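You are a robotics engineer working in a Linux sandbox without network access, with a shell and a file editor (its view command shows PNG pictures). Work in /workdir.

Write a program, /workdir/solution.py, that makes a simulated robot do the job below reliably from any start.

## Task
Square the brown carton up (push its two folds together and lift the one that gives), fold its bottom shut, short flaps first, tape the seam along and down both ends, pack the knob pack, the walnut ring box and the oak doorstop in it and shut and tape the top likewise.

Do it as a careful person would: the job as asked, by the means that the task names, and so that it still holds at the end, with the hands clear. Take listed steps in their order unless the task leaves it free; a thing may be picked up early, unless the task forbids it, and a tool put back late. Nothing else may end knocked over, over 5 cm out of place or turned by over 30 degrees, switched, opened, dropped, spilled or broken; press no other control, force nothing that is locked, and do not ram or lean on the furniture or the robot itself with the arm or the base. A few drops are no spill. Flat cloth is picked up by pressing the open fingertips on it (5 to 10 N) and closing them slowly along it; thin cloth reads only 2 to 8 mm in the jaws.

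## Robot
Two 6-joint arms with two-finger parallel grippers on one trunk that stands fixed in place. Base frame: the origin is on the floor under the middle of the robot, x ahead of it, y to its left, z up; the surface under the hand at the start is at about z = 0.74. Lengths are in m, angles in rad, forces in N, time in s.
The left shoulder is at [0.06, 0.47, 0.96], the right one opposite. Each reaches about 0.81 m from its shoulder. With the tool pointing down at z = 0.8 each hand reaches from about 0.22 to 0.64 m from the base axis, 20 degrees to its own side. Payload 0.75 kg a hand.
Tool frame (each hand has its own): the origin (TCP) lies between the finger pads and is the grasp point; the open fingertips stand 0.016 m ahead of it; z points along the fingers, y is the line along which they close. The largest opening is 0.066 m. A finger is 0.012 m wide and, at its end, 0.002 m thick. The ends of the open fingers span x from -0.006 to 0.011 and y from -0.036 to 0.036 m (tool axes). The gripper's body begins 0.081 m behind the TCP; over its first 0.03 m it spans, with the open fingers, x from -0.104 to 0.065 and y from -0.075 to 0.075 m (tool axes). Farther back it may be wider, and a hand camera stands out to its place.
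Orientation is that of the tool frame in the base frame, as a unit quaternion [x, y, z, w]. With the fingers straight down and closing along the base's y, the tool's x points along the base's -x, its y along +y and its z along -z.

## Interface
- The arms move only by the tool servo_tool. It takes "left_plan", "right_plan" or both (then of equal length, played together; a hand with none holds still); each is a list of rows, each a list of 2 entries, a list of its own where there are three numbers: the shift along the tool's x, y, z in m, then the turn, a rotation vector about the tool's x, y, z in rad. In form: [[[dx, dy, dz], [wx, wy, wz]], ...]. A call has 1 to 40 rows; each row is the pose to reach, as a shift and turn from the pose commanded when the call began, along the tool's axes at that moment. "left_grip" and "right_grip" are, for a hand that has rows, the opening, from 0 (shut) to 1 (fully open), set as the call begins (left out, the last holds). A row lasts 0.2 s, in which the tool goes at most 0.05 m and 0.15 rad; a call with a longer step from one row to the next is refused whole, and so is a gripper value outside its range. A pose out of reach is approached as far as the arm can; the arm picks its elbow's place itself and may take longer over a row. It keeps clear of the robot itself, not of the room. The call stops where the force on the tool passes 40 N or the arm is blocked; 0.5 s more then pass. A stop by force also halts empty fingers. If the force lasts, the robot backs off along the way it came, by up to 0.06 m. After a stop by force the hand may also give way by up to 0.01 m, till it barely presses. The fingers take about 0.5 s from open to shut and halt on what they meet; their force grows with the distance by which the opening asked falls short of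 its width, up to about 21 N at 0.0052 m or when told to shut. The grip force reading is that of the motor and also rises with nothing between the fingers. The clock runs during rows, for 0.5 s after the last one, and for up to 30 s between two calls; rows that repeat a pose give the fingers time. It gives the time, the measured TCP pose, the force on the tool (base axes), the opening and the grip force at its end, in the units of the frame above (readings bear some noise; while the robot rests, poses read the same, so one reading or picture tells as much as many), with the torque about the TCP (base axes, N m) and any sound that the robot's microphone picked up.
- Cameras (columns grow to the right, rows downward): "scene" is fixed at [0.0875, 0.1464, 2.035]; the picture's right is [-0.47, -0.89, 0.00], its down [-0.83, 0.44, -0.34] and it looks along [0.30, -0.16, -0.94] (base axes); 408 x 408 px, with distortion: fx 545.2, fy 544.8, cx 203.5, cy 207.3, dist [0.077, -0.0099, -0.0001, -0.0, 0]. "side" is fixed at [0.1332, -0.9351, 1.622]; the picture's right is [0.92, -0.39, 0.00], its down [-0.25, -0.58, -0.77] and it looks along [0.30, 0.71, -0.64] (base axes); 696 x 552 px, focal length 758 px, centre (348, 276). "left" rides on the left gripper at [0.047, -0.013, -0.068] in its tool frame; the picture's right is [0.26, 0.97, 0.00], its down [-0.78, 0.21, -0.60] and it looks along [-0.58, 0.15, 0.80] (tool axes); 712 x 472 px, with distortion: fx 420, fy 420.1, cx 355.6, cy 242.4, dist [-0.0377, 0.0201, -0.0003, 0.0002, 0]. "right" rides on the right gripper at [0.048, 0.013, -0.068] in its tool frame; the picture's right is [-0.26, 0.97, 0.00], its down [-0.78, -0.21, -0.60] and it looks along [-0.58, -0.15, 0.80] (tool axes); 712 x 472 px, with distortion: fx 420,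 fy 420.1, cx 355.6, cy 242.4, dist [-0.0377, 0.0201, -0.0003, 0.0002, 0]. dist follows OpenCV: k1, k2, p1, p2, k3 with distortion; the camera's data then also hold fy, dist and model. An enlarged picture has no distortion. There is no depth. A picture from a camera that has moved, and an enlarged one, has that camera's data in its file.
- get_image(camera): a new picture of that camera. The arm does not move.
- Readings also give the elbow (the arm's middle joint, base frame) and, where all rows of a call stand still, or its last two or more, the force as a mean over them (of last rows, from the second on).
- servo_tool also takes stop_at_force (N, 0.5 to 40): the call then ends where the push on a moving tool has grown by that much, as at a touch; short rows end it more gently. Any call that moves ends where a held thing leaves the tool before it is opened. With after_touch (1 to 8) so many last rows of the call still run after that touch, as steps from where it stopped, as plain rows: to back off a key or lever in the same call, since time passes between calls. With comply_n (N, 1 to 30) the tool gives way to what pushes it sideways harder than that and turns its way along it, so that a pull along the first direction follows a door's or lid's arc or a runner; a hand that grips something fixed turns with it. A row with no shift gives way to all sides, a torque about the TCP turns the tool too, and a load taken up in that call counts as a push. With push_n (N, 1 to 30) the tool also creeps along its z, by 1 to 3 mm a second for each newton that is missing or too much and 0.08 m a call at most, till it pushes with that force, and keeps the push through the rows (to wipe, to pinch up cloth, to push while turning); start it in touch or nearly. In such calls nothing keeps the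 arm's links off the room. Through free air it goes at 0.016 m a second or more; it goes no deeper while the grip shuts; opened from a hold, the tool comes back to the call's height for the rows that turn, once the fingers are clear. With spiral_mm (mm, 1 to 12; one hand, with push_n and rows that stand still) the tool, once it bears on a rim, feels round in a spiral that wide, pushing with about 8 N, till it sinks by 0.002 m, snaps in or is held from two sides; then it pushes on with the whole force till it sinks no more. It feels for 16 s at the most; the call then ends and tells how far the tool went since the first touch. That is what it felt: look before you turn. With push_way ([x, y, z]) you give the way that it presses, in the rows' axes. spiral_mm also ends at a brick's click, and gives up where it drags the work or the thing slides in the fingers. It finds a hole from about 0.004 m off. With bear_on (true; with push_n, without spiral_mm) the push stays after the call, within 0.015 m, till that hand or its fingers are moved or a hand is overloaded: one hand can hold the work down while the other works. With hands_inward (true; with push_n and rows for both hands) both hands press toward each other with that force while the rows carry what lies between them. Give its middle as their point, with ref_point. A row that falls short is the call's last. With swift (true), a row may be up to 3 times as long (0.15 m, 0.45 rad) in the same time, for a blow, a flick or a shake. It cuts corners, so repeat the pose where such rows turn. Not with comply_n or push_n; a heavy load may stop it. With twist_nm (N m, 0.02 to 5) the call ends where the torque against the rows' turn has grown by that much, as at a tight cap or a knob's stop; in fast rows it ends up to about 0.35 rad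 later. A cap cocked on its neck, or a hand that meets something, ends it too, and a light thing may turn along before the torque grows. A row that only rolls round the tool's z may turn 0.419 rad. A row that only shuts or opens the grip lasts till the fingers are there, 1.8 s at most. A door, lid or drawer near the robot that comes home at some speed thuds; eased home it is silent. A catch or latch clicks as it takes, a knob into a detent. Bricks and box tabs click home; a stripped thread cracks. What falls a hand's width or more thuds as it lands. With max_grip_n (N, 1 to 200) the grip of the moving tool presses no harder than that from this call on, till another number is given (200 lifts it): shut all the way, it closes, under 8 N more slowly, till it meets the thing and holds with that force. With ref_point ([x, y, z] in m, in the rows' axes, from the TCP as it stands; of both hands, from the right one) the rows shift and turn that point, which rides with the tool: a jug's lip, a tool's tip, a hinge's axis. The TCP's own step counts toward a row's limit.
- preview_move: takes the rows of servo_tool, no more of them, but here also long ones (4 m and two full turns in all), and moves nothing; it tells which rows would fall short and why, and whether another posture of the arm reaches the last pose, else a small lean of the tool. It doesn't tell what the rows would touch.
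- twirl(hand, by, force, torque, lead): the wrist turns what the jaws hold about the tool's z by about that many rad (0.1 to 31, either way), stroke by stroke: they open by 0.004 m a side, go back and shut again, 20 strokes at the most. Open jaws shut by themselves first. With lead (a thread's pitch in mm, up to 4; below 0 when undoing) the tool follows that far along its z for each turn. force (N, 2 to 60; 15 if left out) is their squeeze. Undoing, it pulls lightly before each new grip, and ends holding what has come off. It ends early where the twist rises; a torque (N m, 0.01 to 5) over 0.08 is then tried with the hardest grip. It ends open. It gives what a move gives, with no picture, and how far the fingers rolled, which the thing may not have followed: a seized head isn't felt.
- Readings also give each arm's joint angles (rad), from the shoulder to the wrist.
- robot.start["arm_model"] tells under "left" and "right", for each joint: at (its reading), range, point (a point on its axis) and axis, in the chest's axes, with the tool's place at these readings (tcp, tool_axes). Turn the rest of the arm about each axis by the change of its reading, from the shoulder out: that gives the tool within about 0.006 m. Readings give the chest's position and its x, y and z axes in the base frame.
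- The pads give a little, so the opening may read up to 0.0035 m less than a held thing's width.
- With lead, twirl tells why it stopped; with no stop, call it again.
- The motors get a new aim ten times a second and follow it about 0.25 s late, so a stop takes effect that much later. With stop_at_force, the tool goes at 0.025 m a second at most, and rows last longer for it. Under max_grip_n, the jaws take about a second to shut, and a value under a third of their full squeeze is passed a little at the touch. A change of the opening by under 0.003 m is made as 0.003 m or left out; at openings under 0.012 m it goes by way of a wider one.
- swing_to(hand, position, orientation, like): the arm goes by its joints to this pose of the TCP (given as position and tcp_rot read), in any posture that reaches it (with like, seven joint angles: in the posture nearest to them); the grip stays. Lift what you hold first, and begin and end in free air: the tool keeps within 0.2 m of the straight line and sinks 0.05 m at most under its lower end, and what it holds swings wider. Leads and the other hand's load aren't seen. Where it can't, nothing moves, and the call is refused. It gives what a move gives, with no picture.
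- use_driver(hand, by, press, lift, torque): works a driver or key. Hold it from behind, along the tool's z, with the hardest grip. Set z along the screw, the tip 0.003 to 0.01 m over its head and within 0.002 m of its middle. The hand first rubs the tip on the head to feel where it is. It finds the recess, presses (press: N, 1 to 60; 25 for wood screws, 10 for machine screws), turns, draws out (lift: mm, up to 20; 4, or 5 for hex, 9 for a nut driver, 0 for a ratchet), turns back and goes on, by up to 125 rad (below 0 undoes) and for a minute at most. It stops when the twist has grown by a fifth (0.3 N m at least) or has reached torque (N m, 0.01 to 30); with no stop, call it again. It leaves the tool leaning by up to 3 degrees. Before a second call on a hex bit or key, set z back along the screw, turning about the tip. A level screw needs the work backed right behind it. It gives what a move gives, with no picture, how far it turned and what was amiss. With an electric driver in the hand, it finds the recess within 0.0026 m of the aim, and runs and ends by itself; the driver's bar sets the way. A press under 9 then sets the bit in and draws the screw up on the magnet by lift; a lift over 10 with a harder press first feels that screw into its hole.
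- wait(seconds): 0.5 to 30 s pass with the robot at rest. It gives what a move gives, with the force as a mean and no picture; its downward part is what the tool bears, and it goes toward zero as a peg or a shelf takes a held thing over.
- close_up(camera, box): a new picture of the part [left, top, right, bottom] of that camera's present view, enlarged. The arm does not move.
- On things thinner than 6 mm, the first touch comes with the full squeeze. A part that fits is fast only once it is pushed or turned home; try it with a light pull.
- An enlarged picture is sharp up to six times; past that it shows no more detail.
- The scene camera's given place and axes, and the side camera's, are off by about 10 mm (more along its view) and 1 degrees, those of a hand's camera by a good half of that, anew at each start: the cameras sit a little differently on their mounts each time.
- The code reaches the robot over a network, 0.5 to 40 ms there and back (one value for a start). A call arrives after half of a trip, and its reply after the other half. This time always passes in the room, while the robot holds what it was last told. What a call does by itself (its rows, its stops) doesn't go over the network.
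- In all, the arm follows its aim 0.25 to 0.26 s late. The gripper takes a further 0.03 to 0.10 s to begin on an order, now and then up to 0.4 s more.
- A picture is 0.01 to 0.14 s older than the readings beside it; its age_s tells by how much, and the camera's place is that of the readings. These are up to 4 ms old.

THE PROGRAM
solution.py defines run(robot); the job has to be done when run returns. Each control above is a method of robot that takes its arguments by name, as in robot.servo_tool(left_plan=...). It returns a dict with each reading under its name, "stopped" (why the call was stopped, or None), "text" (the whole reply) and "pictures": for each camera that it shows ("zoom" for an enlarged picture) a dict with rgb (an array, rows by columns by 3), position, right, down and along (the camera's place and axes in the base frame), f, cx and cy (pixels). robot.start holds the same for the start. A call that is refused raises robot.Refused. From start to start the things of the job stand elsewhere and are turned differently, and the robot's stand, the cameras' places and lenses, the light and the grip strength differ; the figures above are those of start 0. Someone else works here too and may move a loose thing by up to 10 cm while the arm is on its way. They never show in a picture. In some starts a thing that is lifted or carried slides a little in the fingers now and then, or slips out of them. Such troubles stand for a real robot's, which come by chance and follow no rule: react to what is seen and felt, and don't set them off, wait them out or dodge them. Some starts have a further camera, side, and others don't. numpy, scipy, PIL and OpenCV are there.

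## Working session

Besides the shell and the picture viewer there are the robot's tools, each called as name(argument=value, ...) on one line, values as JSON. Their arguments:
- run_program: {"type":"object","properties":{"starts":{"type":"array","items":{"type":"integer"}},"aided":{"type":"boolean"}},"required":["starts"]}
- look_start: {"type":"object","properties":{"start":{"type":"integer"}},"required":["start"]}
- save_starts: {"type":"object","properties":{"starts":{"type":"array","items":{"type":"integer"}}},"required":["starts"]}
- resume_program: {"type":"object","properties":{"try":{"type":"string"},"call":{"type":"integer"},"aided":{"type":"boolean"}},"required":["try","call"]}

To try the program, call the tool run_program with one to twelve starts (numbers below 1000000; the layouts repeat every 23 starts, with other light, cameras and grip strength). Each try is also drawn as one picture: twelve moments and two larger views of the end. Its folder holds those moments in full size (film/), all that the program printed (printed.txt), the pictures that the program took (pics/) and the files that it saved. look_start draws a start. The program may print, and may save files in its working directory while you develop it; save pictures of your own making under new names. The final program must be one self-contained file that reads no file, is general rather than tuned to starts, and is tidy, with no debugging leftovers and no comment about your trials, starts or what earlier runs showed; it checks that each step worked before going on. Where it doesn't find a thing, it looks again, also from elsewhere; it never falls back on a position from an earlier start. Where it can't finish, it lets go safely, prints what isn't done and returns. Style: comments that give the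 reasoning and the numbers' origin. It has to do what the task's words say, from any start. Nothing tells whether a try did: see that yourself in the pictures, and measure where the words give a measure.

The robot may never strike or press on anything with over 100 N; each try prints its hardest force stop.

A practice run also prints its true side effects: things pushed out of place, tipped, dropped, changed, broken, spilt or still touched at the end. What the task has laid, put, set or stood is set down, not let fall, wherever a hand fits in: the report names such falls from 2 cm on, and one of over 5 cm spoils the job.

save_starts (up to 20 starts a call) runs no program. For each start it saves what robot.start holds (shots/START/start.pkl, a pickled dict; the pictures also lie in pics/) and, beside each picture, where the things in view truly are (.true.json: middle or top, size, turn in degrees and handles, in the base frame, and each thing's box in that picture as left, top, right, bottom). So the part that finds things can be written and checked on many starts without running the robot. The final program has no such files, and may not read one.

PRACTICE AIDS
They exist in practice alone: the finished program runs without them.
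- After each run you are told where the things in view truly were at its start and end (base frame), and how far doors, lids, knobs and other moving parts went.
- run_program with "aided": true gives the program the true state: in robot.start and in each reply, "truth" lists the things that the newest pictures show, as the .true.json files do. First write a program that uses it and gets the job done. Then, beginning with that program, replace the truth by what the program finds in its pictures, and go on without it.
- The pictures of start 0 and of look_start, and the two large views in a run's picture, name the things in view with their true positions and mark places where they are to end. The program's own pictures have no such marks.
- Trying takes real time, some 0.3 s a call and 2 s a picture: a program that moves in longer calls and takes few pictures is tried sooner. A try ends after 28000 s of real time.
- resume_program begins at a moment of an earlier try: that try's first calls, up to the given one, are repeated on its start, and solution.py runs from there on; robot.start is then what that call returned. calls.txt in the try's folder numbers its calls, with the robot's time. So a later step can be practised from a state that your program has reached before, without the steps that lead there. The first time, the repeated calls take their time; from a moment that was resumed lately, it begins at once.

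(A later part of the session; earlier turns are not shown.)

```bash
cd /workdir; ls; wc -l src/*.py
```

```text
__pycache__
dev
pics
runs
shots
solution.py
src
start0
  403 src/a_core.py
  168 src/b_view.py
  137 src/c_cal.py
  121 src/d_things.py
   79 src/e_look.py
  166 src/f_items.py
  146 src/g_square.py
  167 src/h_flip.py
   87 src/i_flaps.py
  110 src/j_tape.py
   57 src/k_pack.py
   10 src/z_job.py
 1651 total
```

```bash
cd /workdir; cat src/a_core.py
```

```text
"""Squares up a flat carton, shuts and tapes its bottom, packs three things, shuts and tapes its top.

Lengths are in metres. Poses are 4 x 4 matrices; a hand's pose is that of the point between its
fingertips, with the tool's axes. Joint angles are in radians, all other angles in degrees.
"""
import itertools
from collections import namedtuple
from functools import partial

import cv2
import numpy as np
from scipy.optimize import least_squares
from scipy.spatial.transform import Rotation

TABLE = 0.74        # height of the table top; both hands feel for it, which ties all heights to it
TIP = 0.016         # the fingertips stand this far ahead of the TCP
FULL_OPEN = 0.066


class Failed(Exception):
    """A step did not have the effect that it should have."""


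# ---------------------------------------------------------------------------------------- geometry

def shift(x=0.0, y=0.0, z=0.0):
    pose = np.eye(4)
    pose[:3, 3] = x, y, z
    return pose


def motion(offset, rotvec):
    pose = shift(*offset)
    pose[:3, :3] = cv2.Rodrigues(np.asarray(rotvec, float))[0]
    return pose


def turn_x(angle):
    return motion((0, 0, 0), (np.radians(angle), 0, 0))


def turn_y(angle):
    return motion((0, 0, 0), (0, np.radians(angle), 0))


def turn_z(angle):
    return motion((0, 0, 0), (0, 0, np.radians(angle)))


def on_table(x, y, yaw=0.0):
    return shift(x, y, TABLE) @ turn_z(yaw)


def yaw_of(pose):
    return np.degrees(np.arctan2(pose[1, 0], pose[0, 0]))


def rotvec_of(pose):
    return Rotation.from_matrix(pose[:3, :3]).as_rotvec()


def place(pose, points):
    return np.asarray(points, float) @ pose[:3, :3].T + pose[:3, 3]


def blend(a, b, share):
    """The pose that lies the given share of the way from a to b."""
    pose = a @ motion((0, 0, 0), share * rotvec_of(inv(a) @ b))
    pose[:3, 3] = a[:3, 3] + share * (b[:3, 3] - a[:3, 3])
    return pose


def distance(a, b):
    """How far apart two poses are, as a length and as an angle in radians."""
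    return norm(a[:3, 3] - b[:3, 3]), norm(rotvec_of(inv(a) @ b))


def wrap(angle, period=360.0):
    return (angle + period / 2) % period - period / 2


def sin(angle):
    return np.sin(np.radians(angle))


def cos(angle):
    return np.cos(np.radians(angle))


def block(xs, ys, zs):
    """The corners of a block; its bounds are given in millimetres."""
    return np.array(list(itertools.product(xs, ys, zs)), float) / 1000


inv, norm = np.linalg.inv, np.linalg.norm
DOWN = turn_y(180)  # fingers down and closing along y; the bulky side of the hand points to +x
LEVEL = np.eye(3)[:2]


# -------------------------------------------------------------------------------------------- arms

# The hand as convex solids, measured in pictures of it: finger rail, camera, bulky side, wrist.
HAND_BODY = [block((-21, 21), (-80, 80), (-122, -95)), block((22, 65), (-26, 26), (-113, -88)),
             block((-125, -22), (-22, 22), (-160, -113)), block((-35, 35), (-35, 35), (-230, -120))]


def fingers(width):
    """The last 45 mm of both fingers, which taper to their tips, as measured in pictures."""
    one = np.vstack([block((-1.4, 8.5), (0.2, 1.3), (0,)), block((-18.3, 17.2), (5.1, 21.5), (-45,))])
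    return [(one + (0, width / 2, 0)) * (1, side, 1) for side in (1, -1)]


def whole_fingers(width, start=0.0):
    """Both fingers, generously, from a distance behind their tips up to the rail."""
    one = np.vstack([block((-3 - 0.4 * start, 10 + 0.3 * start), (-1, 3 + 0.5 * start), (1 - start,)),
                     block((-30, 30), (-1, 38), (-70, -95))])
    return [(one + (0, width / 2, 0)) * (1, side, 1) for side in (1, -1)]


def hand_at(pose, width):
    return [place(pose, part) for part in HAND_BODY + whole_fingers(width)]


HAND_POINTS = np.vstack(hand_at(np.eye(4), FULL_OPEN))


class Arm:
    """One arm's kinematics, with the errors of its readings: an offset for each joint and a shift."""

    # Link lengths, and the upper arm's built-in bend, as robot.start["arm_model"] has them.
    UPPER, FORE, HAND, BEND = 0.3059, 0.3000, 0.1997 + TIP, 0.1974
    REACH = 0.592   # of the wrist; a stretched arm cannot make up for its sag
    STIFFNESS = np.array([72, 225, 220, 95, 140, 30])   # N m per rad, from the joints' lag under known loads

    def __init__(self, name, start):
        self.name = name
        self.side = 1 if name == "left" else -1
        model = start["arm_model"][name]
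        self.shoulder = np.add(model["point"][1], start["chest position"])
        self.limits = np.delete(model["range"], 2, axis=0) + (0.02, -0.02)  # joint 3 is a dummy
        self.errors = np.zeros(9)
        self.load = []      # what the hand holds, as solids in its own frame
        self.busy = False   # it holds the work, and must not be parked for a better view
        self.read(start)
        self.rebase()

    def read(self, reply):
        self.joints = np.delete(reply[self.name + "_joint angles"], 2)
        turned = Rotation.from_quat(reply[self.name + "_tcp_rot"]).as_rotvec()
        self.reading = motion(reply[self.name + "_position"], turned) @ shift(z=TIP)
        self.width = reply[self.name + "_grip_width"]

    def rebase(self):
        """Takes the measured pose for the commanded one, as the robot does after a stop."""
        self.command = self.reading
        self.aim_at(self.joints)

    def aim_at(self, posture):
        self.goal, self.posture = self.actual(posture), posture
        self.lead = np.zeros(3)     # how far the command has to lie beyond the goal for the hand to get there
        self.force = np.zeros(3)    # what the fingertips are to push with at the goal

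    def leaning(self, lean, roll):
        """The hand's attitude, leaning out to its own side. At a roll of 90 its bulky side is outward, at -90 inward."""
        return turn_x(-self.side * lean) @ turn_z(self.side * roll) @ DOWN

    def nominal(self, joints):
        waist, upper, elbow, roll, pitch, spin = np.degrees(joints)
        base = shift(*self.shoulder) @ turn_z(-self.side * waist)
        wrist = (base @ turn_y(upper + np.degrees(self.BEND)) @ shift(z=self.UPPER)
                 @ turn_y(elbow - 90 - np.degrees(self.BEND)) @ shift(x=self.FORE))
        return (wrist @ turn_x(-self.side * roll) @ turn_y(pitch) @ turn_x(-self.side * spin)
                @ turn_y(90) @ shift(z=self.HAND))

    def actual(self, joints, errors=None):
        errors = self.errors if errors is None else errors
        return shift(*errors[6:]) @ self.nominal(joints + errors[:6])

    @property
    def pose(self):
        return self.actual(self.joints) @ inv(self.nominal(self.joints)) @ self.reading

    def give(self, joints, force):
        """How far the soft joints must be commanded past a posture for the fingertips to push with a force."""
        if not force.any():
            return 0.0
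        jacobian = [(self.nominal(joints + step) - self.nominal(joints))[:3, 3] / 1e-5 for step in 1e-5 * np.eye(6)]
        return jacobian @ force / self.STIFFNESS

    def solids(self):
        """The whole arm as convex solids, a little too large, for telling what it hides."""
        pose, bulk = self.pose, block(*[(-48, 48)] * 3)
        waist, upper = np.degrees(self.joints[:2])
        elbow = place(shift(*self.shoulder) @ turn_z(-self.side * waist) @ turn_y(upper + np.degrees(self.BEND)),
                      (0, 0, self.UPPER))
        links = itertools.pairwise([self.shoulder, elbow, place(pose, (0, 0, -self.HAND))])
        return [np.vstack([bulk + a, bulk + b]) for a, b in links] + hand_at(pose, self.width)

    def wrist(self, pose):
        return pose[:3, 3] - self.HAND * pose[:3, 2] - self.errors[6:] - self.shoulder

    def solutions(self, pose):
        """Both postures (as they would be read) for a pose; one beyond reach gives the stretched arm."""
        wrist = self.wrist(pose)
        span = min(norm(wrist), self.UPPER + self.FORE - 0.004)
        azimuth, rise = np.arctan2(wrist[1], wrist[0]), np.arcsin(wrist[2] / norm(wrist))
        at_shoulder = np.arccos((self.UPPER ** 2 + span ** 2 - self.FORE ** 2) / (2 * self.UPPER * span))
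        at_wrist = np.arcsin(np.sin(at_shoulder) * self.UPPER / self.FORE)
        upper, droop = np.pi / 2 - rise - at_shoulder - self.BEND, at_wrist - rise
        rest = inv(turn_z(np.degrees(azimuth)) @ turn_y(np.degrees(droop))) @ pose @ turn_y(-90)
        found = []
        for flip in (1, -1):
            roll = np.arctan2(flip * rest[1, 0], -flip * rest[2, 0])
            spin = np.arctan2(flip * rest[0, 1], flip * rest[0, 2])
            joints = np.array([-self.side * azimuth, upper, droop + np.pi / 2 - upper, -self.side * roll,
                               flip * np.arccos(np.clip(rest[0, 0], -1, 1)), -self.side * spin])
            found.append(wrap(joints - self.errors[:6], 2 * np.pi))
        return found

    def follow(self, poses, posture, slack):
        """The postures that lead through neighbouring poses from the given one on."""
        path = []
        for pose in poses:
            turns = [wrap(joints - posture, 2 * np.pi) for joints in self.solutions(pose)]
            posture = np.clip(posture + min(turns, key=norm), *self.limits.T)
            short, askew = distance(self.actual(posture), pose)
            if short > slack or askew > 10 * slack:
                raise Failed(f"the {self.name} arm does not reach {np.round(pose[:3, 3], 3)}")
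            path.append(posture)
        return path

    def posture_for(self, poses):
        """The posture from which the arm gets through all poses farthest from its joints' ends, or None."""
        if max(norm(self.wrist(pose)) for pose in poses) > self.REACH:
            return None
        dense = [poses[0]] + interpolate({self: poses[0]}, {self: poses}, 0.03, 0.2)[self]
        best, best_room = None, -np.inf
        for first in self.solutions(poses[0]):
            try:
                path = np.array(self.follow(dense, first, slack=0.002))
            except Failed:
                continue
            room = min((path - self.limits[:, 0])[:, 3:].min(), (self.limits[:, 1] - path)[:, 3:].min())
            if room > best_room:
                best, best_room = path[0], room
        return best

    def parked(self, wrist):
        """The arm drawn in high and to its own side, out of the scene camera's view of the work."""
        return np.r_[-0.7, -0.65, 2.2, wrist]

    def route(self, end, obstacles):
        """Postures up to `end`, so close to each other that the robot follows the same joint path."""
        def through(*stops):
            return [joints for a, b in itertools.pairwise(stops)
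                    for joints in np.linspace(a, b, int(np.abs(b - a).max() / 0.12) + 2)[1:]]

        start = self.posture
        floor = min(TABLE + 0.08, *(self.outline(joints)[:, 2].min() - 0.005 for joints in (start, end)))
        for share in (0, 0.3, 0.6, 1):    # the arm is drawn in no more than it needs to be
            path = through(start, *(joints + share * (self.parked(joints[3:]) - joints) for joints in (start, end)), end)
            if self.stays_clear(path, floor, obstacles):
                break
        return path

    def outline(self, joints):
        return place(self.actual(joints), np.vstack([HAND_POINTS, *self.load]))

    def stays_clear(self, postures, floor, obstacles=()):
        """Whether hand and load stay above a floor, the robot's stand and upright cylinders, and short of the leaflets.

        These stand behind the table from x = 0.615 on; those that face away overhang to x = 0.65 at their top.
        """
        x, y, z = np.vstack([self.outline(joints) for joints in postures]).T
        return (np.all(z > np.where(x < 0.23, 0.85, floor))
                and np.all((x < np.minimum(0.62 + 0.45 * (z - TABLE), 0.645)) | (z > 1.03))
                and all(np.all((z > top) | (np.hypot(x - cx, y - cy) > radius)) for cx, cy, radius, top in obstacles))


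def interpolate(starts, paths, step, turn):
    """Fills in poses, the same number for each arm, so that none is more than a step from the last."""
    dense = {arm: [starts[arm]] for arm in paths}
    for i in range(max(map(len, paths.values()))):
        legs = {arm: (dense[arm][-1], path[min(i, len(path) - 1)]) for arm, path in paths.items()}
        count = max(np.max(np.divide(distance(*leg), (step, turn))) for leg in legs.values())
        count = max(1, int(np.ceil(count - 1e-6)))
        for arm, leg in legs.items():
            dense[arm] += [blend(*leg, (j + 1) / count) for j in range(count)]
    return {arm: poses[1:] for arm, poses in dense.items()}


def together(steps):
    """Turns a list of poses for several hands into a path for each hand."""
    return {arm: [poses[arm] for poses in steps] for arm in steps[0]}


class Mover:
    """Moves the hands to true poses, in spite of the readings' errors and the soft joints."""

    def __init__(self, robot):
        self.robot = robot
        self.left, self.right = self.arms = Arm("left", robot.start), Arm("right", robot.start)

    def play(self, postures, grip=None, hold=1, **options):
        """Sends the arms through postures, as rows of tool poses."""
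        paths = {arm: [arm.nominal(joints) @ shift(z=-TIP) for joints in path] for arm, path in postures.items()}
        rows = interpolate({arm: arm.command @ shift(z=-TIP) for arm in paths}, paths, 0.048, 0.145)
        rows = {arm: poses + poses[-1:] * hold for arm, poses in rows.items()}
        if grip is not None:
            options.update({arm.name + "_grip": grip[arm] if isinstance(grip, dict) else grip for arm in rows})
        for first in range(0, max(map(len, rows.values())), 40):
            for arm, poses in rows.items():
                steps = [shift(z=TIP) @ inv(arm.command) @ pose for pose in poses[first:first + 40]]
                options[arm.name + "_plan"] = [[s[:3, 3].tolist(), rotvec_of(s).tolist()] for s in steps]
                arm.command = poses[first:first + 40][-1] @ shift(z=TIP)
            reply = self.robot.servo_tool(**options)
            trouble = reply["stopped"] or next((reply[key] for key in reply if "out of reach" in key), None)
            for arm in self.arms:
                arm.read(reply)
                if reply["stopped"] or any(key.startswith(arm.name) and "out of reach" in key for key in reply):
                    arm.rebase()
            if trouble:
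                raise Failed(trouble)

    def move(self, paths, step=0.03, turn=0.12, push=None, **options):
        """Moves straight through true poses; on the way each hand's push changes to the given one, or to none."""
        paths = {arm: path if isinstance(path, list) else [path] for arm, path in paths.items()}
        dense = interpolate({arm: arm.goal for arm in paths}, paths, step, turn)
        postures = {arm: arm.follow([shift(*arm.lead) @ pose for pose in poses], arm.posture, 0.012 + norm(arm.lead))
                    for arm, poses in dense.items()}
        forces = {arm: np.linspace(arm.force, (push or {}).get(arm, np.zeros(3)), len(path) + 1)[1:]
                  for arm, path in postures.items()}
        self.play({arm: [joints + arm.give(joints, force) for joints, force in zip(path, forces[arm])]
                   for arm, path in postures.items()}, **options)
        for arm, poses in dense.items():
            arm.goal, arm.posture, arm.force = poses[-1], postures[arm][-1], forces[arm][-1]

    def learn(self, arms, axes=np.eye(3), point=(0, 0, 0), within=0.0):
        """Leads from now on by what the hands' point trails along the axes. Returns the arms that trailed."""
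        lags = {arm: axes.T @ axes @ (place(arm.goal, point) - place(arm.pose, point)) for arm in arms}
        trailing = [arm for arm in arms if norm(lags[arm]) > within]
        for arm in trailing:
            arm.lead = np.clip(arm.lead + 0.9 * lags[arm], -0.03, 0.03)
        return trailing

    def settle(self, paths, within=0.002, axes=np.eye(3), point=(0, 0, 0), **options):
        """Moves, then corrects along the given axes until the hands' point is where it should be."""
        self.move(paths, **options)
        for _ in range(4):
            trailing = self.learn(paths, axes, point, within)
            if not trailing:
                break
            self.stay(trailing)

    def stay(self, arms, **options):
        self.move({arm: arm.goal for arm in arms}, push={arm: arm.force for arm in arms}, **options)

    def grip(self, arms, width):
        self.stay(arms, grip=min(width / FULL_OPEN, 1.0), hold=3)

    def rise(self, arms, height, **options):
        self.move({arm: shift(z=height) @ arm.goal for arm in arms}, **options)

    @staticmethod
    def lag(arms):
        return max(distance(arm.pose, arm.goal)[0] for arm in arms)

    def obstacles(self):
        return []

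    def swing(self, postures, **options):
        """Goes joint by joint to postures, by way of the parking place where the direct way is unsafe."""
        for arm, end in postures.items():
            if arm.posture[4] * end[4] < 0:
                self.bend_over(arm, end)
        self.play({arm: arm.route(end, self.obstacles()) for arm, end in postures.items()}, **options)
        for arm, end in postures.items():
            arm.aim_at(end)
            if np.abs(arm.joints - end).max() > 0.5:
                arm.rebase()
                raise Failed(f"the {arm.name} arm ended in another posture")

    def bend_over(self, arm, end):
        """Bends the wrist to its other side. Rows of poses cannot lead through a straight wrist."""
        before, after = (arm.parked((end[3], np.copysign(0.5, joints[4]), end[5])) for joints in (arm.posture, end))
        self.swing({arm: before}, hold=0)
        tcp = arm.nominal(after) @ shift(z=-TIP)
        arm.read(self.robot.swing_to(hand=arm.name, position=tcp[:3, 3].tolist(), like=np.insert(after, 2, 0).tolist(),
                                     orientation=Rotation.from_matrix(tcp[:3, :3]).as_quat().tolist()))
        arm.command, arm.posture = arm.nominal(after), after

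    def approach(self, plans, **options):
        """Swings to the first pose of each plan, in a posture that serves for the whole plan."""
        postures = {arm: arm.posture_for(plan) for arm, plan in plans.items()}
        if any(posture is None for posture in postures.values()):
            raise Failed("the work is out of reach")
        self.swing(postures, **options)

    def park(self, *arms):
        away = {arm: arm.parked(arm.posture[3:]) for arm in arms or self.arms if not arm.busy}
        away = {arm: posture for arm, posture in away.items() if np.abs(posture - arm.posture).max() > 0.05}
        if away:
            self.swing(away)
```

```bash
cd /workdir; cat src/b_view.py src/c_cal.py
```

```text
# ---------------------------------------------------------------------------------------- pictures

# The part of the table that the job's things stand on; much of it is bare at any time.
TABLE_PATCH = np.dstack([*np.meshgrid(np.linspace(0.3, 0.6, 60), np.linspace(-0.55, 0.25, 160)),
                         np.full((160, 60), TABLE)])


class View:
    """A picture with its camera; `fix` takes the camera from its reported pose to its true one."""

    def __init__(self, picture, fix, tint=None, hidden=()):
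        self.rgb = cv2.GaussianBlur(picture["rgb"].astype(np.float32), (0, 0), 0.8)
        axes = np.column_stack([picture["right"], picture["down"], picture["along"]])
        self.reported = motion(picture["position"], Rotation.from_matrix(axes).as_rotvec())
        self.pose = fix @ self.reported
        self.focal = np.array([picture["f"], picture.get("fy", picture["f"])])
        self.centre = np.array([picture["cx"], picture["cy"]])
        self.radial = picture.get("dist", (0, 0))[:2]
        self.size = np.array(self.rgb.shape[1::-1])
        self.hidden = [solid for solid in hidden if place(inv(self.pose), solid)[:, 2].min() > 0.02]

        # Log ratios of the channels, taken from those of the grey table, cancel colour cast and shadows.
        red, green, blue = np.log(self.rgb + 8).transpose(2, 0, 1)
        tones = np.dstack([green, red - blue, red - green])
        pixels = self.project(TABLE_PATCH)
        ground = sample(tones, pixels)[self.shows(pixels)]
        ground = ground if len(ground) > 50 else tones[::8, ::8].reshape(-1, 3)
        ground = ground[ground[:, 0] > np.percentile(ground[:, 0], 85) - 0.5]
        apart = np.abs(ground[:, 1] - (np.percentile(ground[:, 1], 25) if tint is None else tint[0]))
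        ground = np.median(ground[apart <= apart.min() + 0.06], axis=0)
        self.tint = ground[1:] if tint is None else tint
        self.light, self.warm, self.red = (tones - np.float32([ground[0], *self.tint])).transpose(2, 0, 1)

    def project(self, points, pose=None):
        local = place(inv(self.pose if pose is None else pose), points)
        flat = local[..., :2] / np.maximum(local[..., 2:], 0.01)
        r2 = np.minimum((flat ** 2).sum(-1, keepdims=True), 2.0)
        return self.centre + self.focal * flat * (1 + self.radial[0] * r2 + self.radial[1] * r2 ** 2)

    def shows(self, pixels, margin=3):
        return np.all((pixels >= margin) & (pixels < self.size - margin), axis=-1)

    def pixel_size(self, point):
        return place(inv(self.pose), point)[..., 2] / self.focal[0]

    def onto(self, points, height):
        """Where the lines of sight through points meet a level plane."""
        rays = points - self.pose[:3, 3]
        return self.pose[:3, 3] + rays * ((height - self.pose[2, 3]) / rays[..., 2:])

    def mask(self, solids):
        """Which pixels lie within the outline of any of the convex solids."""
        mask = np.zeros(self.rgb.shape[:2], np.uint8)
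        for solid in solids:
            cv2.fillConvexPoly(mask, cv2.convexHull(np.int32(self.project(solid) * 16)), 1, shift=4)
        return mask

    def covers(self, solids, pixels):
        return sample(self.mask(solids), pixels[None])[0] > 0


def sample(image, pixels, outside=0.0):
    return cv2.remap(image, pixels.astype(np.float32), None, cv2.INTER_LINEAR, borderValue=outside)


class Edges:
    """Points on the outline of convex solids, each matched to the place nearby where a field drops.

    A field is a picture that is about 1 on the thing looked for and about 0 on the table.
    """

    def __init__(self, view, field, solids, reach, hidden=()):
        corners = np.vstack(solids)
        pixels = view.project(corners)
        scale = view.pixel_size(corners.mean(0))
        shares, normals, start = [], [], 0
        for solid in solids:
            hull = start + cv2.convexHull(pixels[start:start + len(solid)].astype(np.float32),
                                          returnPoints=False).ravel()
            for a, b in zip(hull, np.roll(hull, -1)):
                along = pixels[b] - pixels[a]
                count = min(int(norm(along) * scale / 0.003 + 0.7), 200)
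                for t in (np.arange(count) + 0.5) / max(count, 1):
                    shares.append(np.bincount([a, b], [1 - t, t], len(corners)))
                    normals.append(np.array([along[1], -along[0]]) / norm(along))
            start += len(solid)
        shares, normals = np.array(shares), np.array(normals)
        points = view.project(shares @ corners)
        beside = points + normals * max(0.002 / scale, 3)
        outline = ~view.covers(solids, beside)
        free = outline & view.shows(points, 6) & ~view.covers([*view.hidden, *hidden], beside)
        self.expected, self.in_sight = int(free.sum()), free.sum() / max(outline.sum(), 1)

        # The drop across 3 pixels to either side, at each offset along the outward normal.
        offsets = np.arange(-int(reach / scale) - 5, int(reach / scale) + 6)
        lines = points[:, None] + offsets[:, None] * normals[:, None]
        aside = normals[:, None, ::-1] * (1.5, -1.5)
        profile = sum(sample(field, lines + k * aside, np.nan) for k in (-1, 0, 1)) / 3
        drop = np.nan_to_num(cv2.filter2D(profile, -1, np.array([[1, 2, 2, 0, -2, -2, -1]]) / 5))
        weight = 1 - 0.5 * (offsets / offsets[-1]) ** 2
        best = 4 + np.argmax((drop * weight)[:, 4:-4], axis=1)
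        before, peak, after = (drop[np.arange(len(best)), best + k] for k in (-1, 0, 1))
        keep = free & (peak > 0.2) & (peak >= np.maximum(before, after))
        offset = offsets[best] + 0.5 * (after - before) / np.maximum(2 * peak - before - after, 1e-6)
        self.view, self.scale = view, scale
        self.shares, self.normals = shares[keep], normals[keep]
        self.found = (points + offset[:, None] * normals)[keep]

    def gaps(self, solids, camera=None):
        """How far the solids' outline lies from the edges found, in millimetres."""
        pixels = self.view.project(self.shares @ np.vstack(solids), camera)
        return ((pixels - self.found) * self.normals).sum(1) * self.scale * 1000

    def support(self, solids, within=2.0):
        """The share of the outline that the picture bears out."""
        return (np.abs(self.gaps(solids)) < within).sum() / max(self.expected, 1)


def robust(gaps, scale=1.0):
    """Residuals whose squares level off, so that stray edges have little say."""
    return np.sign(gaps) * scale * np.sqrt(np.log1p((gaps / scale) ** 2))


def fit(views, field, shape, guess, spread, reaches=(0.012, 0.006, 0.003)):
    """Adjusts the numbers that `shape` takes until its outline lies on the pictures' edges.

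    Returns them with the share of the visible outline that agrees and the share that is visible.
    """
    def residuals(steps, scale):
        solids = shape(guess + steps * spread)
        return np.concatenate([steps] + [robust(e.gaps(solids), scale) / scale for e in edges])

    steps = np.zeros(len(guess))
    for reach in reaches:
        edges = [Edges(view, field(view), shape(guess + steps * spread), reach) for view in views]
        steps = least_squares(residuals, steps, args=(300 * reach,), max_nfev=15).x
    found = guess + steps * spread
    support = np.average([e.support(shape(found)) for e in edges], weights=[e.expected + 1 for e in edges])
    return found, support, max(e.in_sight for e in edges)


def search(view, field, solids, centre, extent, yaws, grid=0.003):
    """The best coarse match of solids, given about the origin, within an extent of a centre: (score, x, y, yaw).

    The field should be high within the solids and low in a band around them. The picture is laid out
    on a level plane for this, so that the shape looks much the same everywhere.
    """
    corners = np.vstack(solids)
    height = centre[2] + corners[:, 2].mean()
    half = int((1.15 * norm(view.onto(corners + centre, height)[:, :2] - centre[:2], axis=1).max() + 0.015) / grid)
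    play = np.int32(np.divide(extent, grid))
    xs, ys = np.meshgrid(*(centre[i] + np.arange(-half - play[i], half + play[i] + 1) * grid for i in (0, 1)))
    field = np.where(view.mask(view.hidden), 0.3, np.clip(field, 0, 1)).astype(np.float32)
    flat = sample(field, view.project(np.dstack([xs, ys, np.full_like(xs, height)])), 0.3)
    band = cv2.getStructuringElement(cv2.MORPH_ELLIPSE, (2 * int(0.008 / grid) + 1,) * 2)
    best = (-np.inf,)
    for yaw in yaws:
        mask = np.zeros((2 * half + 1,) * 2, np.float32)
        for solid in solids:
            shadow = view.onto(place(shift(*centre) @ turn_z(yaw), solid), height)[:, :2] - centre[:2]
            cv2.fillConvexPoly(mask, cv2.convexHull(np.int32((shadow / grid + half) * 16)), 1, shift=4)
        around = cv2.dilate(mask, band) - mask
        scores = cv2.matchTemplate(flat, mask / mask.sum() - around / around.sum(), cv2.TM_CCORR)
        _, top, _, spot = cv2.minMaxLoc(scores)
        best = max(best, (top, *(centre[:2] + (spot - play) * grid), yaw))
    return best


# ------------------------------------------------------------------------------------- calibration

def darkness(view):
    """The field of the black fingers: the brightest colour channel, on a log scale, from the picture's median."""
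    bright = np.log(view.rgb.max(2) + 15)
    return 1.4 * (np.median(bright) - bright)


class Rig(Mover):
    """The arms and the cameras, measured against each other and against the table."""

    # The errors to be expected, after the robot's description: joint offsets and shift; a camera's pose.
    ARM_SPREAD = np.r_[np.radians([0.5, 0.5, 0.5, 2.5, 2.5, 2.5]), [0.006] * 3]
    CAMERA_SPREAD = np.r_[[0.010] * 3, [np.radians(1.0)] * 3]

    def __init__(self, robot):
        super().__init__(robot)
        self.scene_fix, self.tints = np.eye(4), {}
        self.scene = View(robot.start["pictures"]["scene"], self.scene_fix)
        self.mounts = {arm: np.eye(4) for arm in self.arms}
        self.sightings, self.touches, self.unknowns = [], [], np.zeros(24)

    def view(self, camera, picture, fix):
        view = View(picture, fix, self.tints.get(camera), self.left.solids() + self.right.solids())
        self.tints[camera] = view.tint
        return view

    def overview(self):
        return self.view("scene", self.robot.get_image(camera="scene")["pictures"]["scene"], self.scene_fix)

    def zoom(self, point, size):
        """An enlarged scene picture of a square of the given size about a point."""
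        half = min(size / 2 / self.scene.pixel_size(point), self.scene.size.min() / 2)
        u, v = np.clip(self.scene.project(point), half, self.scene.size - half)
        box = [int(round(edge)) for edge in (u - half, v - half, u + half, v + half)]
        return self.view("scene", self.robot.close_up(camera="scene", box=box)["pictures"]["zoom"], self.scene_fix)

    def hand_view(self, arm):
        picture = self.robot.get_image(camera=arm.name)["pictures"][arm.name]
        view = self.view(arm.name, picture, arm.pose @ self.mounts[arm] @ inv(arm.reading))
        view.hidden += [place(arm.pose, np.vstack([tip, tip[:4] + 1.3 * (tip[4:] - tip[:4])]))
                        for tip in fingers(arm.width)]
        return view

    def calibrate(self):
        """Shows each hand to the scene camera in ten postures and to its own camera, and solves for all errors."""
        self.swing({arm: arm.parked(arm.posture[3:]) for arm in self.arms}, grip=1.0)
        backdrop = self.overview()
        for arm in self.arms:
            self.approach({arm: [shift(0.31, arm.side * 0.1 - 0.1, 0.86) @ DOWN]}, hold=2)
            self.measure_mount(arm)
            for posture in self.showing_postures(arm, backdrop):
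                self.swing({arm: posture}, hold=2)
                view = self.zoom(place(arm.pose, (0, 0, -0.02)), 0.2)
                self.sightings.append((arm, arm.joints, inv(arm.nominal(arm.joints)) @ arm.reading, view))
            self.park(arm)
        if self.solve(coarse=True) < 0.5:
            raise Failed("the fingertips are not seen where the arms put them")

    def measure_mount(self, arm):
        """The fingers seem displaced in the hand's own picture by just what its camera is off."""
        def displaced(x):
            return shift(*eye) @ motion(x[:3], x[3:]) @ shift(*-eye)

        view = self.hand_view(arm)
        eye = place(inv(arm.pose), view.pose[:3, 3])
        view.hidden = [place(arm.pose, root) for root in whole_fingers(FULL_OPEN, 30)]
        tips = [np.vstack([tip[:4], tip[:4] + 0.9 * (tip[4:] - tip[:4])]) for tip in fingers(FULL_OPEN)]
        found, support, _ = fit([view], darkness, lambda x: [place(arm.pose @ displaced(x), tip) for tip in tips],
                                np.zeros(6), 0.6 * self.CAMERA_SPREAD, (0.015, 0.008, 0.004, 0.002))
        if support > 0.6:
            self.mounts[arm] = inv(displaced(found))

    @staticmethod
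    def showing_postures(arm, backdrop):
        """Widely spread postures, with the wrist bent either way, that show the fingertips against a light ground."""
        light = cv2.erode(backdrop.light, np.ones((9, 9)))
        spread = np.random.default_rng(0)
        last = arm.posture
        for branch, leans in [(0, (10, 40)), (0, (40, 70))] * 3 + [(1, (65, 95)), (1, (30, 80))] * 2:
            for _ in range(1500):
                x, y, z = spread.uniform((0.28, -0.18, 0.82), (0.52, 0.22, 0.96))
                azimuth, lean, roll = spread.uniform((-50, leans[0], -180), (90, leans[1], 180))
                pose = (shift(x, arm.side * y - 0.04, z) @ turn_z(arm.side * azimuth) @ turn_x(-arm.side * lean)
                        @ DOWN @ turn_z(roll))
                tips = backdrop.project(place(pose, np.vstack(fingers(FULL_OPEN))))
                if not backdrop.shows(tips, 20).all() or sample(light, tips[None]).min() < -0.5:
                    continue
                posture = arm.solutions(pose)[branch]
                if (np.all((posture > arm.limits[:, 0] + 0.2) & (posture < arm.limits[:, 1] - 0.2))
                        and distance(arm.actual(posture), pose)[0] < 0.001 and abs(posture[4]) > 0.4
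                        and norm((posture - last)[3:]) > 0.9 and arm.stays_clear([posture], TABLE + 0.08)
                        and not backdrop.covers([place(pose, part) for part in HAND_BODY], tips).any()):
                    last = posture
                    yield posture
                    break

    def solve(self, coarse=False):
        """Fits arms and scene camera to the sightings and touches. Returns the share of edges that agree."""
        def unpack(x):
            eye = self.scene.reported[:3, 3]
            errors = {arm: x[6 + 9 * i:15 + 9 * i] * self.ARM_SPREAD for i, arm in enumerate(self.arms)}
            step = x[:6] * self.CAMERA_SPREAD
            return shift(*eye) @ motion(step[:3], step[3:]) @ shift(*-eye), errors

        def poses(records, errors):
            return [arm.actual(joints, errors[arm]) @ trim for arm, joints, trim, *_ in records]

        def residuals(x, scale):
            fix, errors = unpack(x)
            seen = [robust(e.gaps([place(pose, tips)], fix @ e.view.reported), scale) / scale
                    for e, pose in zip(edges, poses(self.sightings, errors))]
            felt = [(place(pose, np.vstack(fingers(0)))[:, 2].min() - TABLE) / 0.0003
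                    for pose in poses(self.touches, errors)]
            return np.concatenate([*seen, felt, x])

        tips = np.vstack(fingers(FULL_OPEN))
        for scale in [4.0] * coarse + [1.5, 0.8]:
            fix, errors = unpack(self.unknowns)
            edges = []
            for (*_, view), pose in zip(self.sightings, poses(self.sightings, errors)):
                view.pose, view.hidden = fix @ view.reported, []
                if scale > 2:   # at first the fingers may be centimetres from where they are expected
                    about = [place(pose, tip) - pose[:3, 3] for tip in fingers(FULL_OPEN)]
                    match = search(view, darkness(view), about, pose[:3, 3], (0.05, 0.05), [0], grid=0.002)
                    pose = shift(*(match[1:3] - pose[:2, 3])) @ pose
                edges.append(Edges(view, darkness(view), [place(pose, tip) for tip in fingers(FULL_OPEN)], 0.005,
                                   [place(pose, part) for part in HAND_BODY + whole_fingers(FULL_OPEN, 42)]))
            self.unknowns = least_squares(residuals, self.unknowns, args=(scale,), max_nfev=25).x
        self.scene_fix, errors = unpack(self.unknowns)
        self.scene.pose = self.scene_fix @ self.scene.reported
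        for arm in self.arms:
            arm.errors = errors[arm]
            arm.goal = shift(*-arm.lead) @ arm.actual(arm.posture)
        return np.mean([e.support([place(pose, tips)], 1.0) for e, pose in zip(edges, poses(self.sightings, errors))])
```

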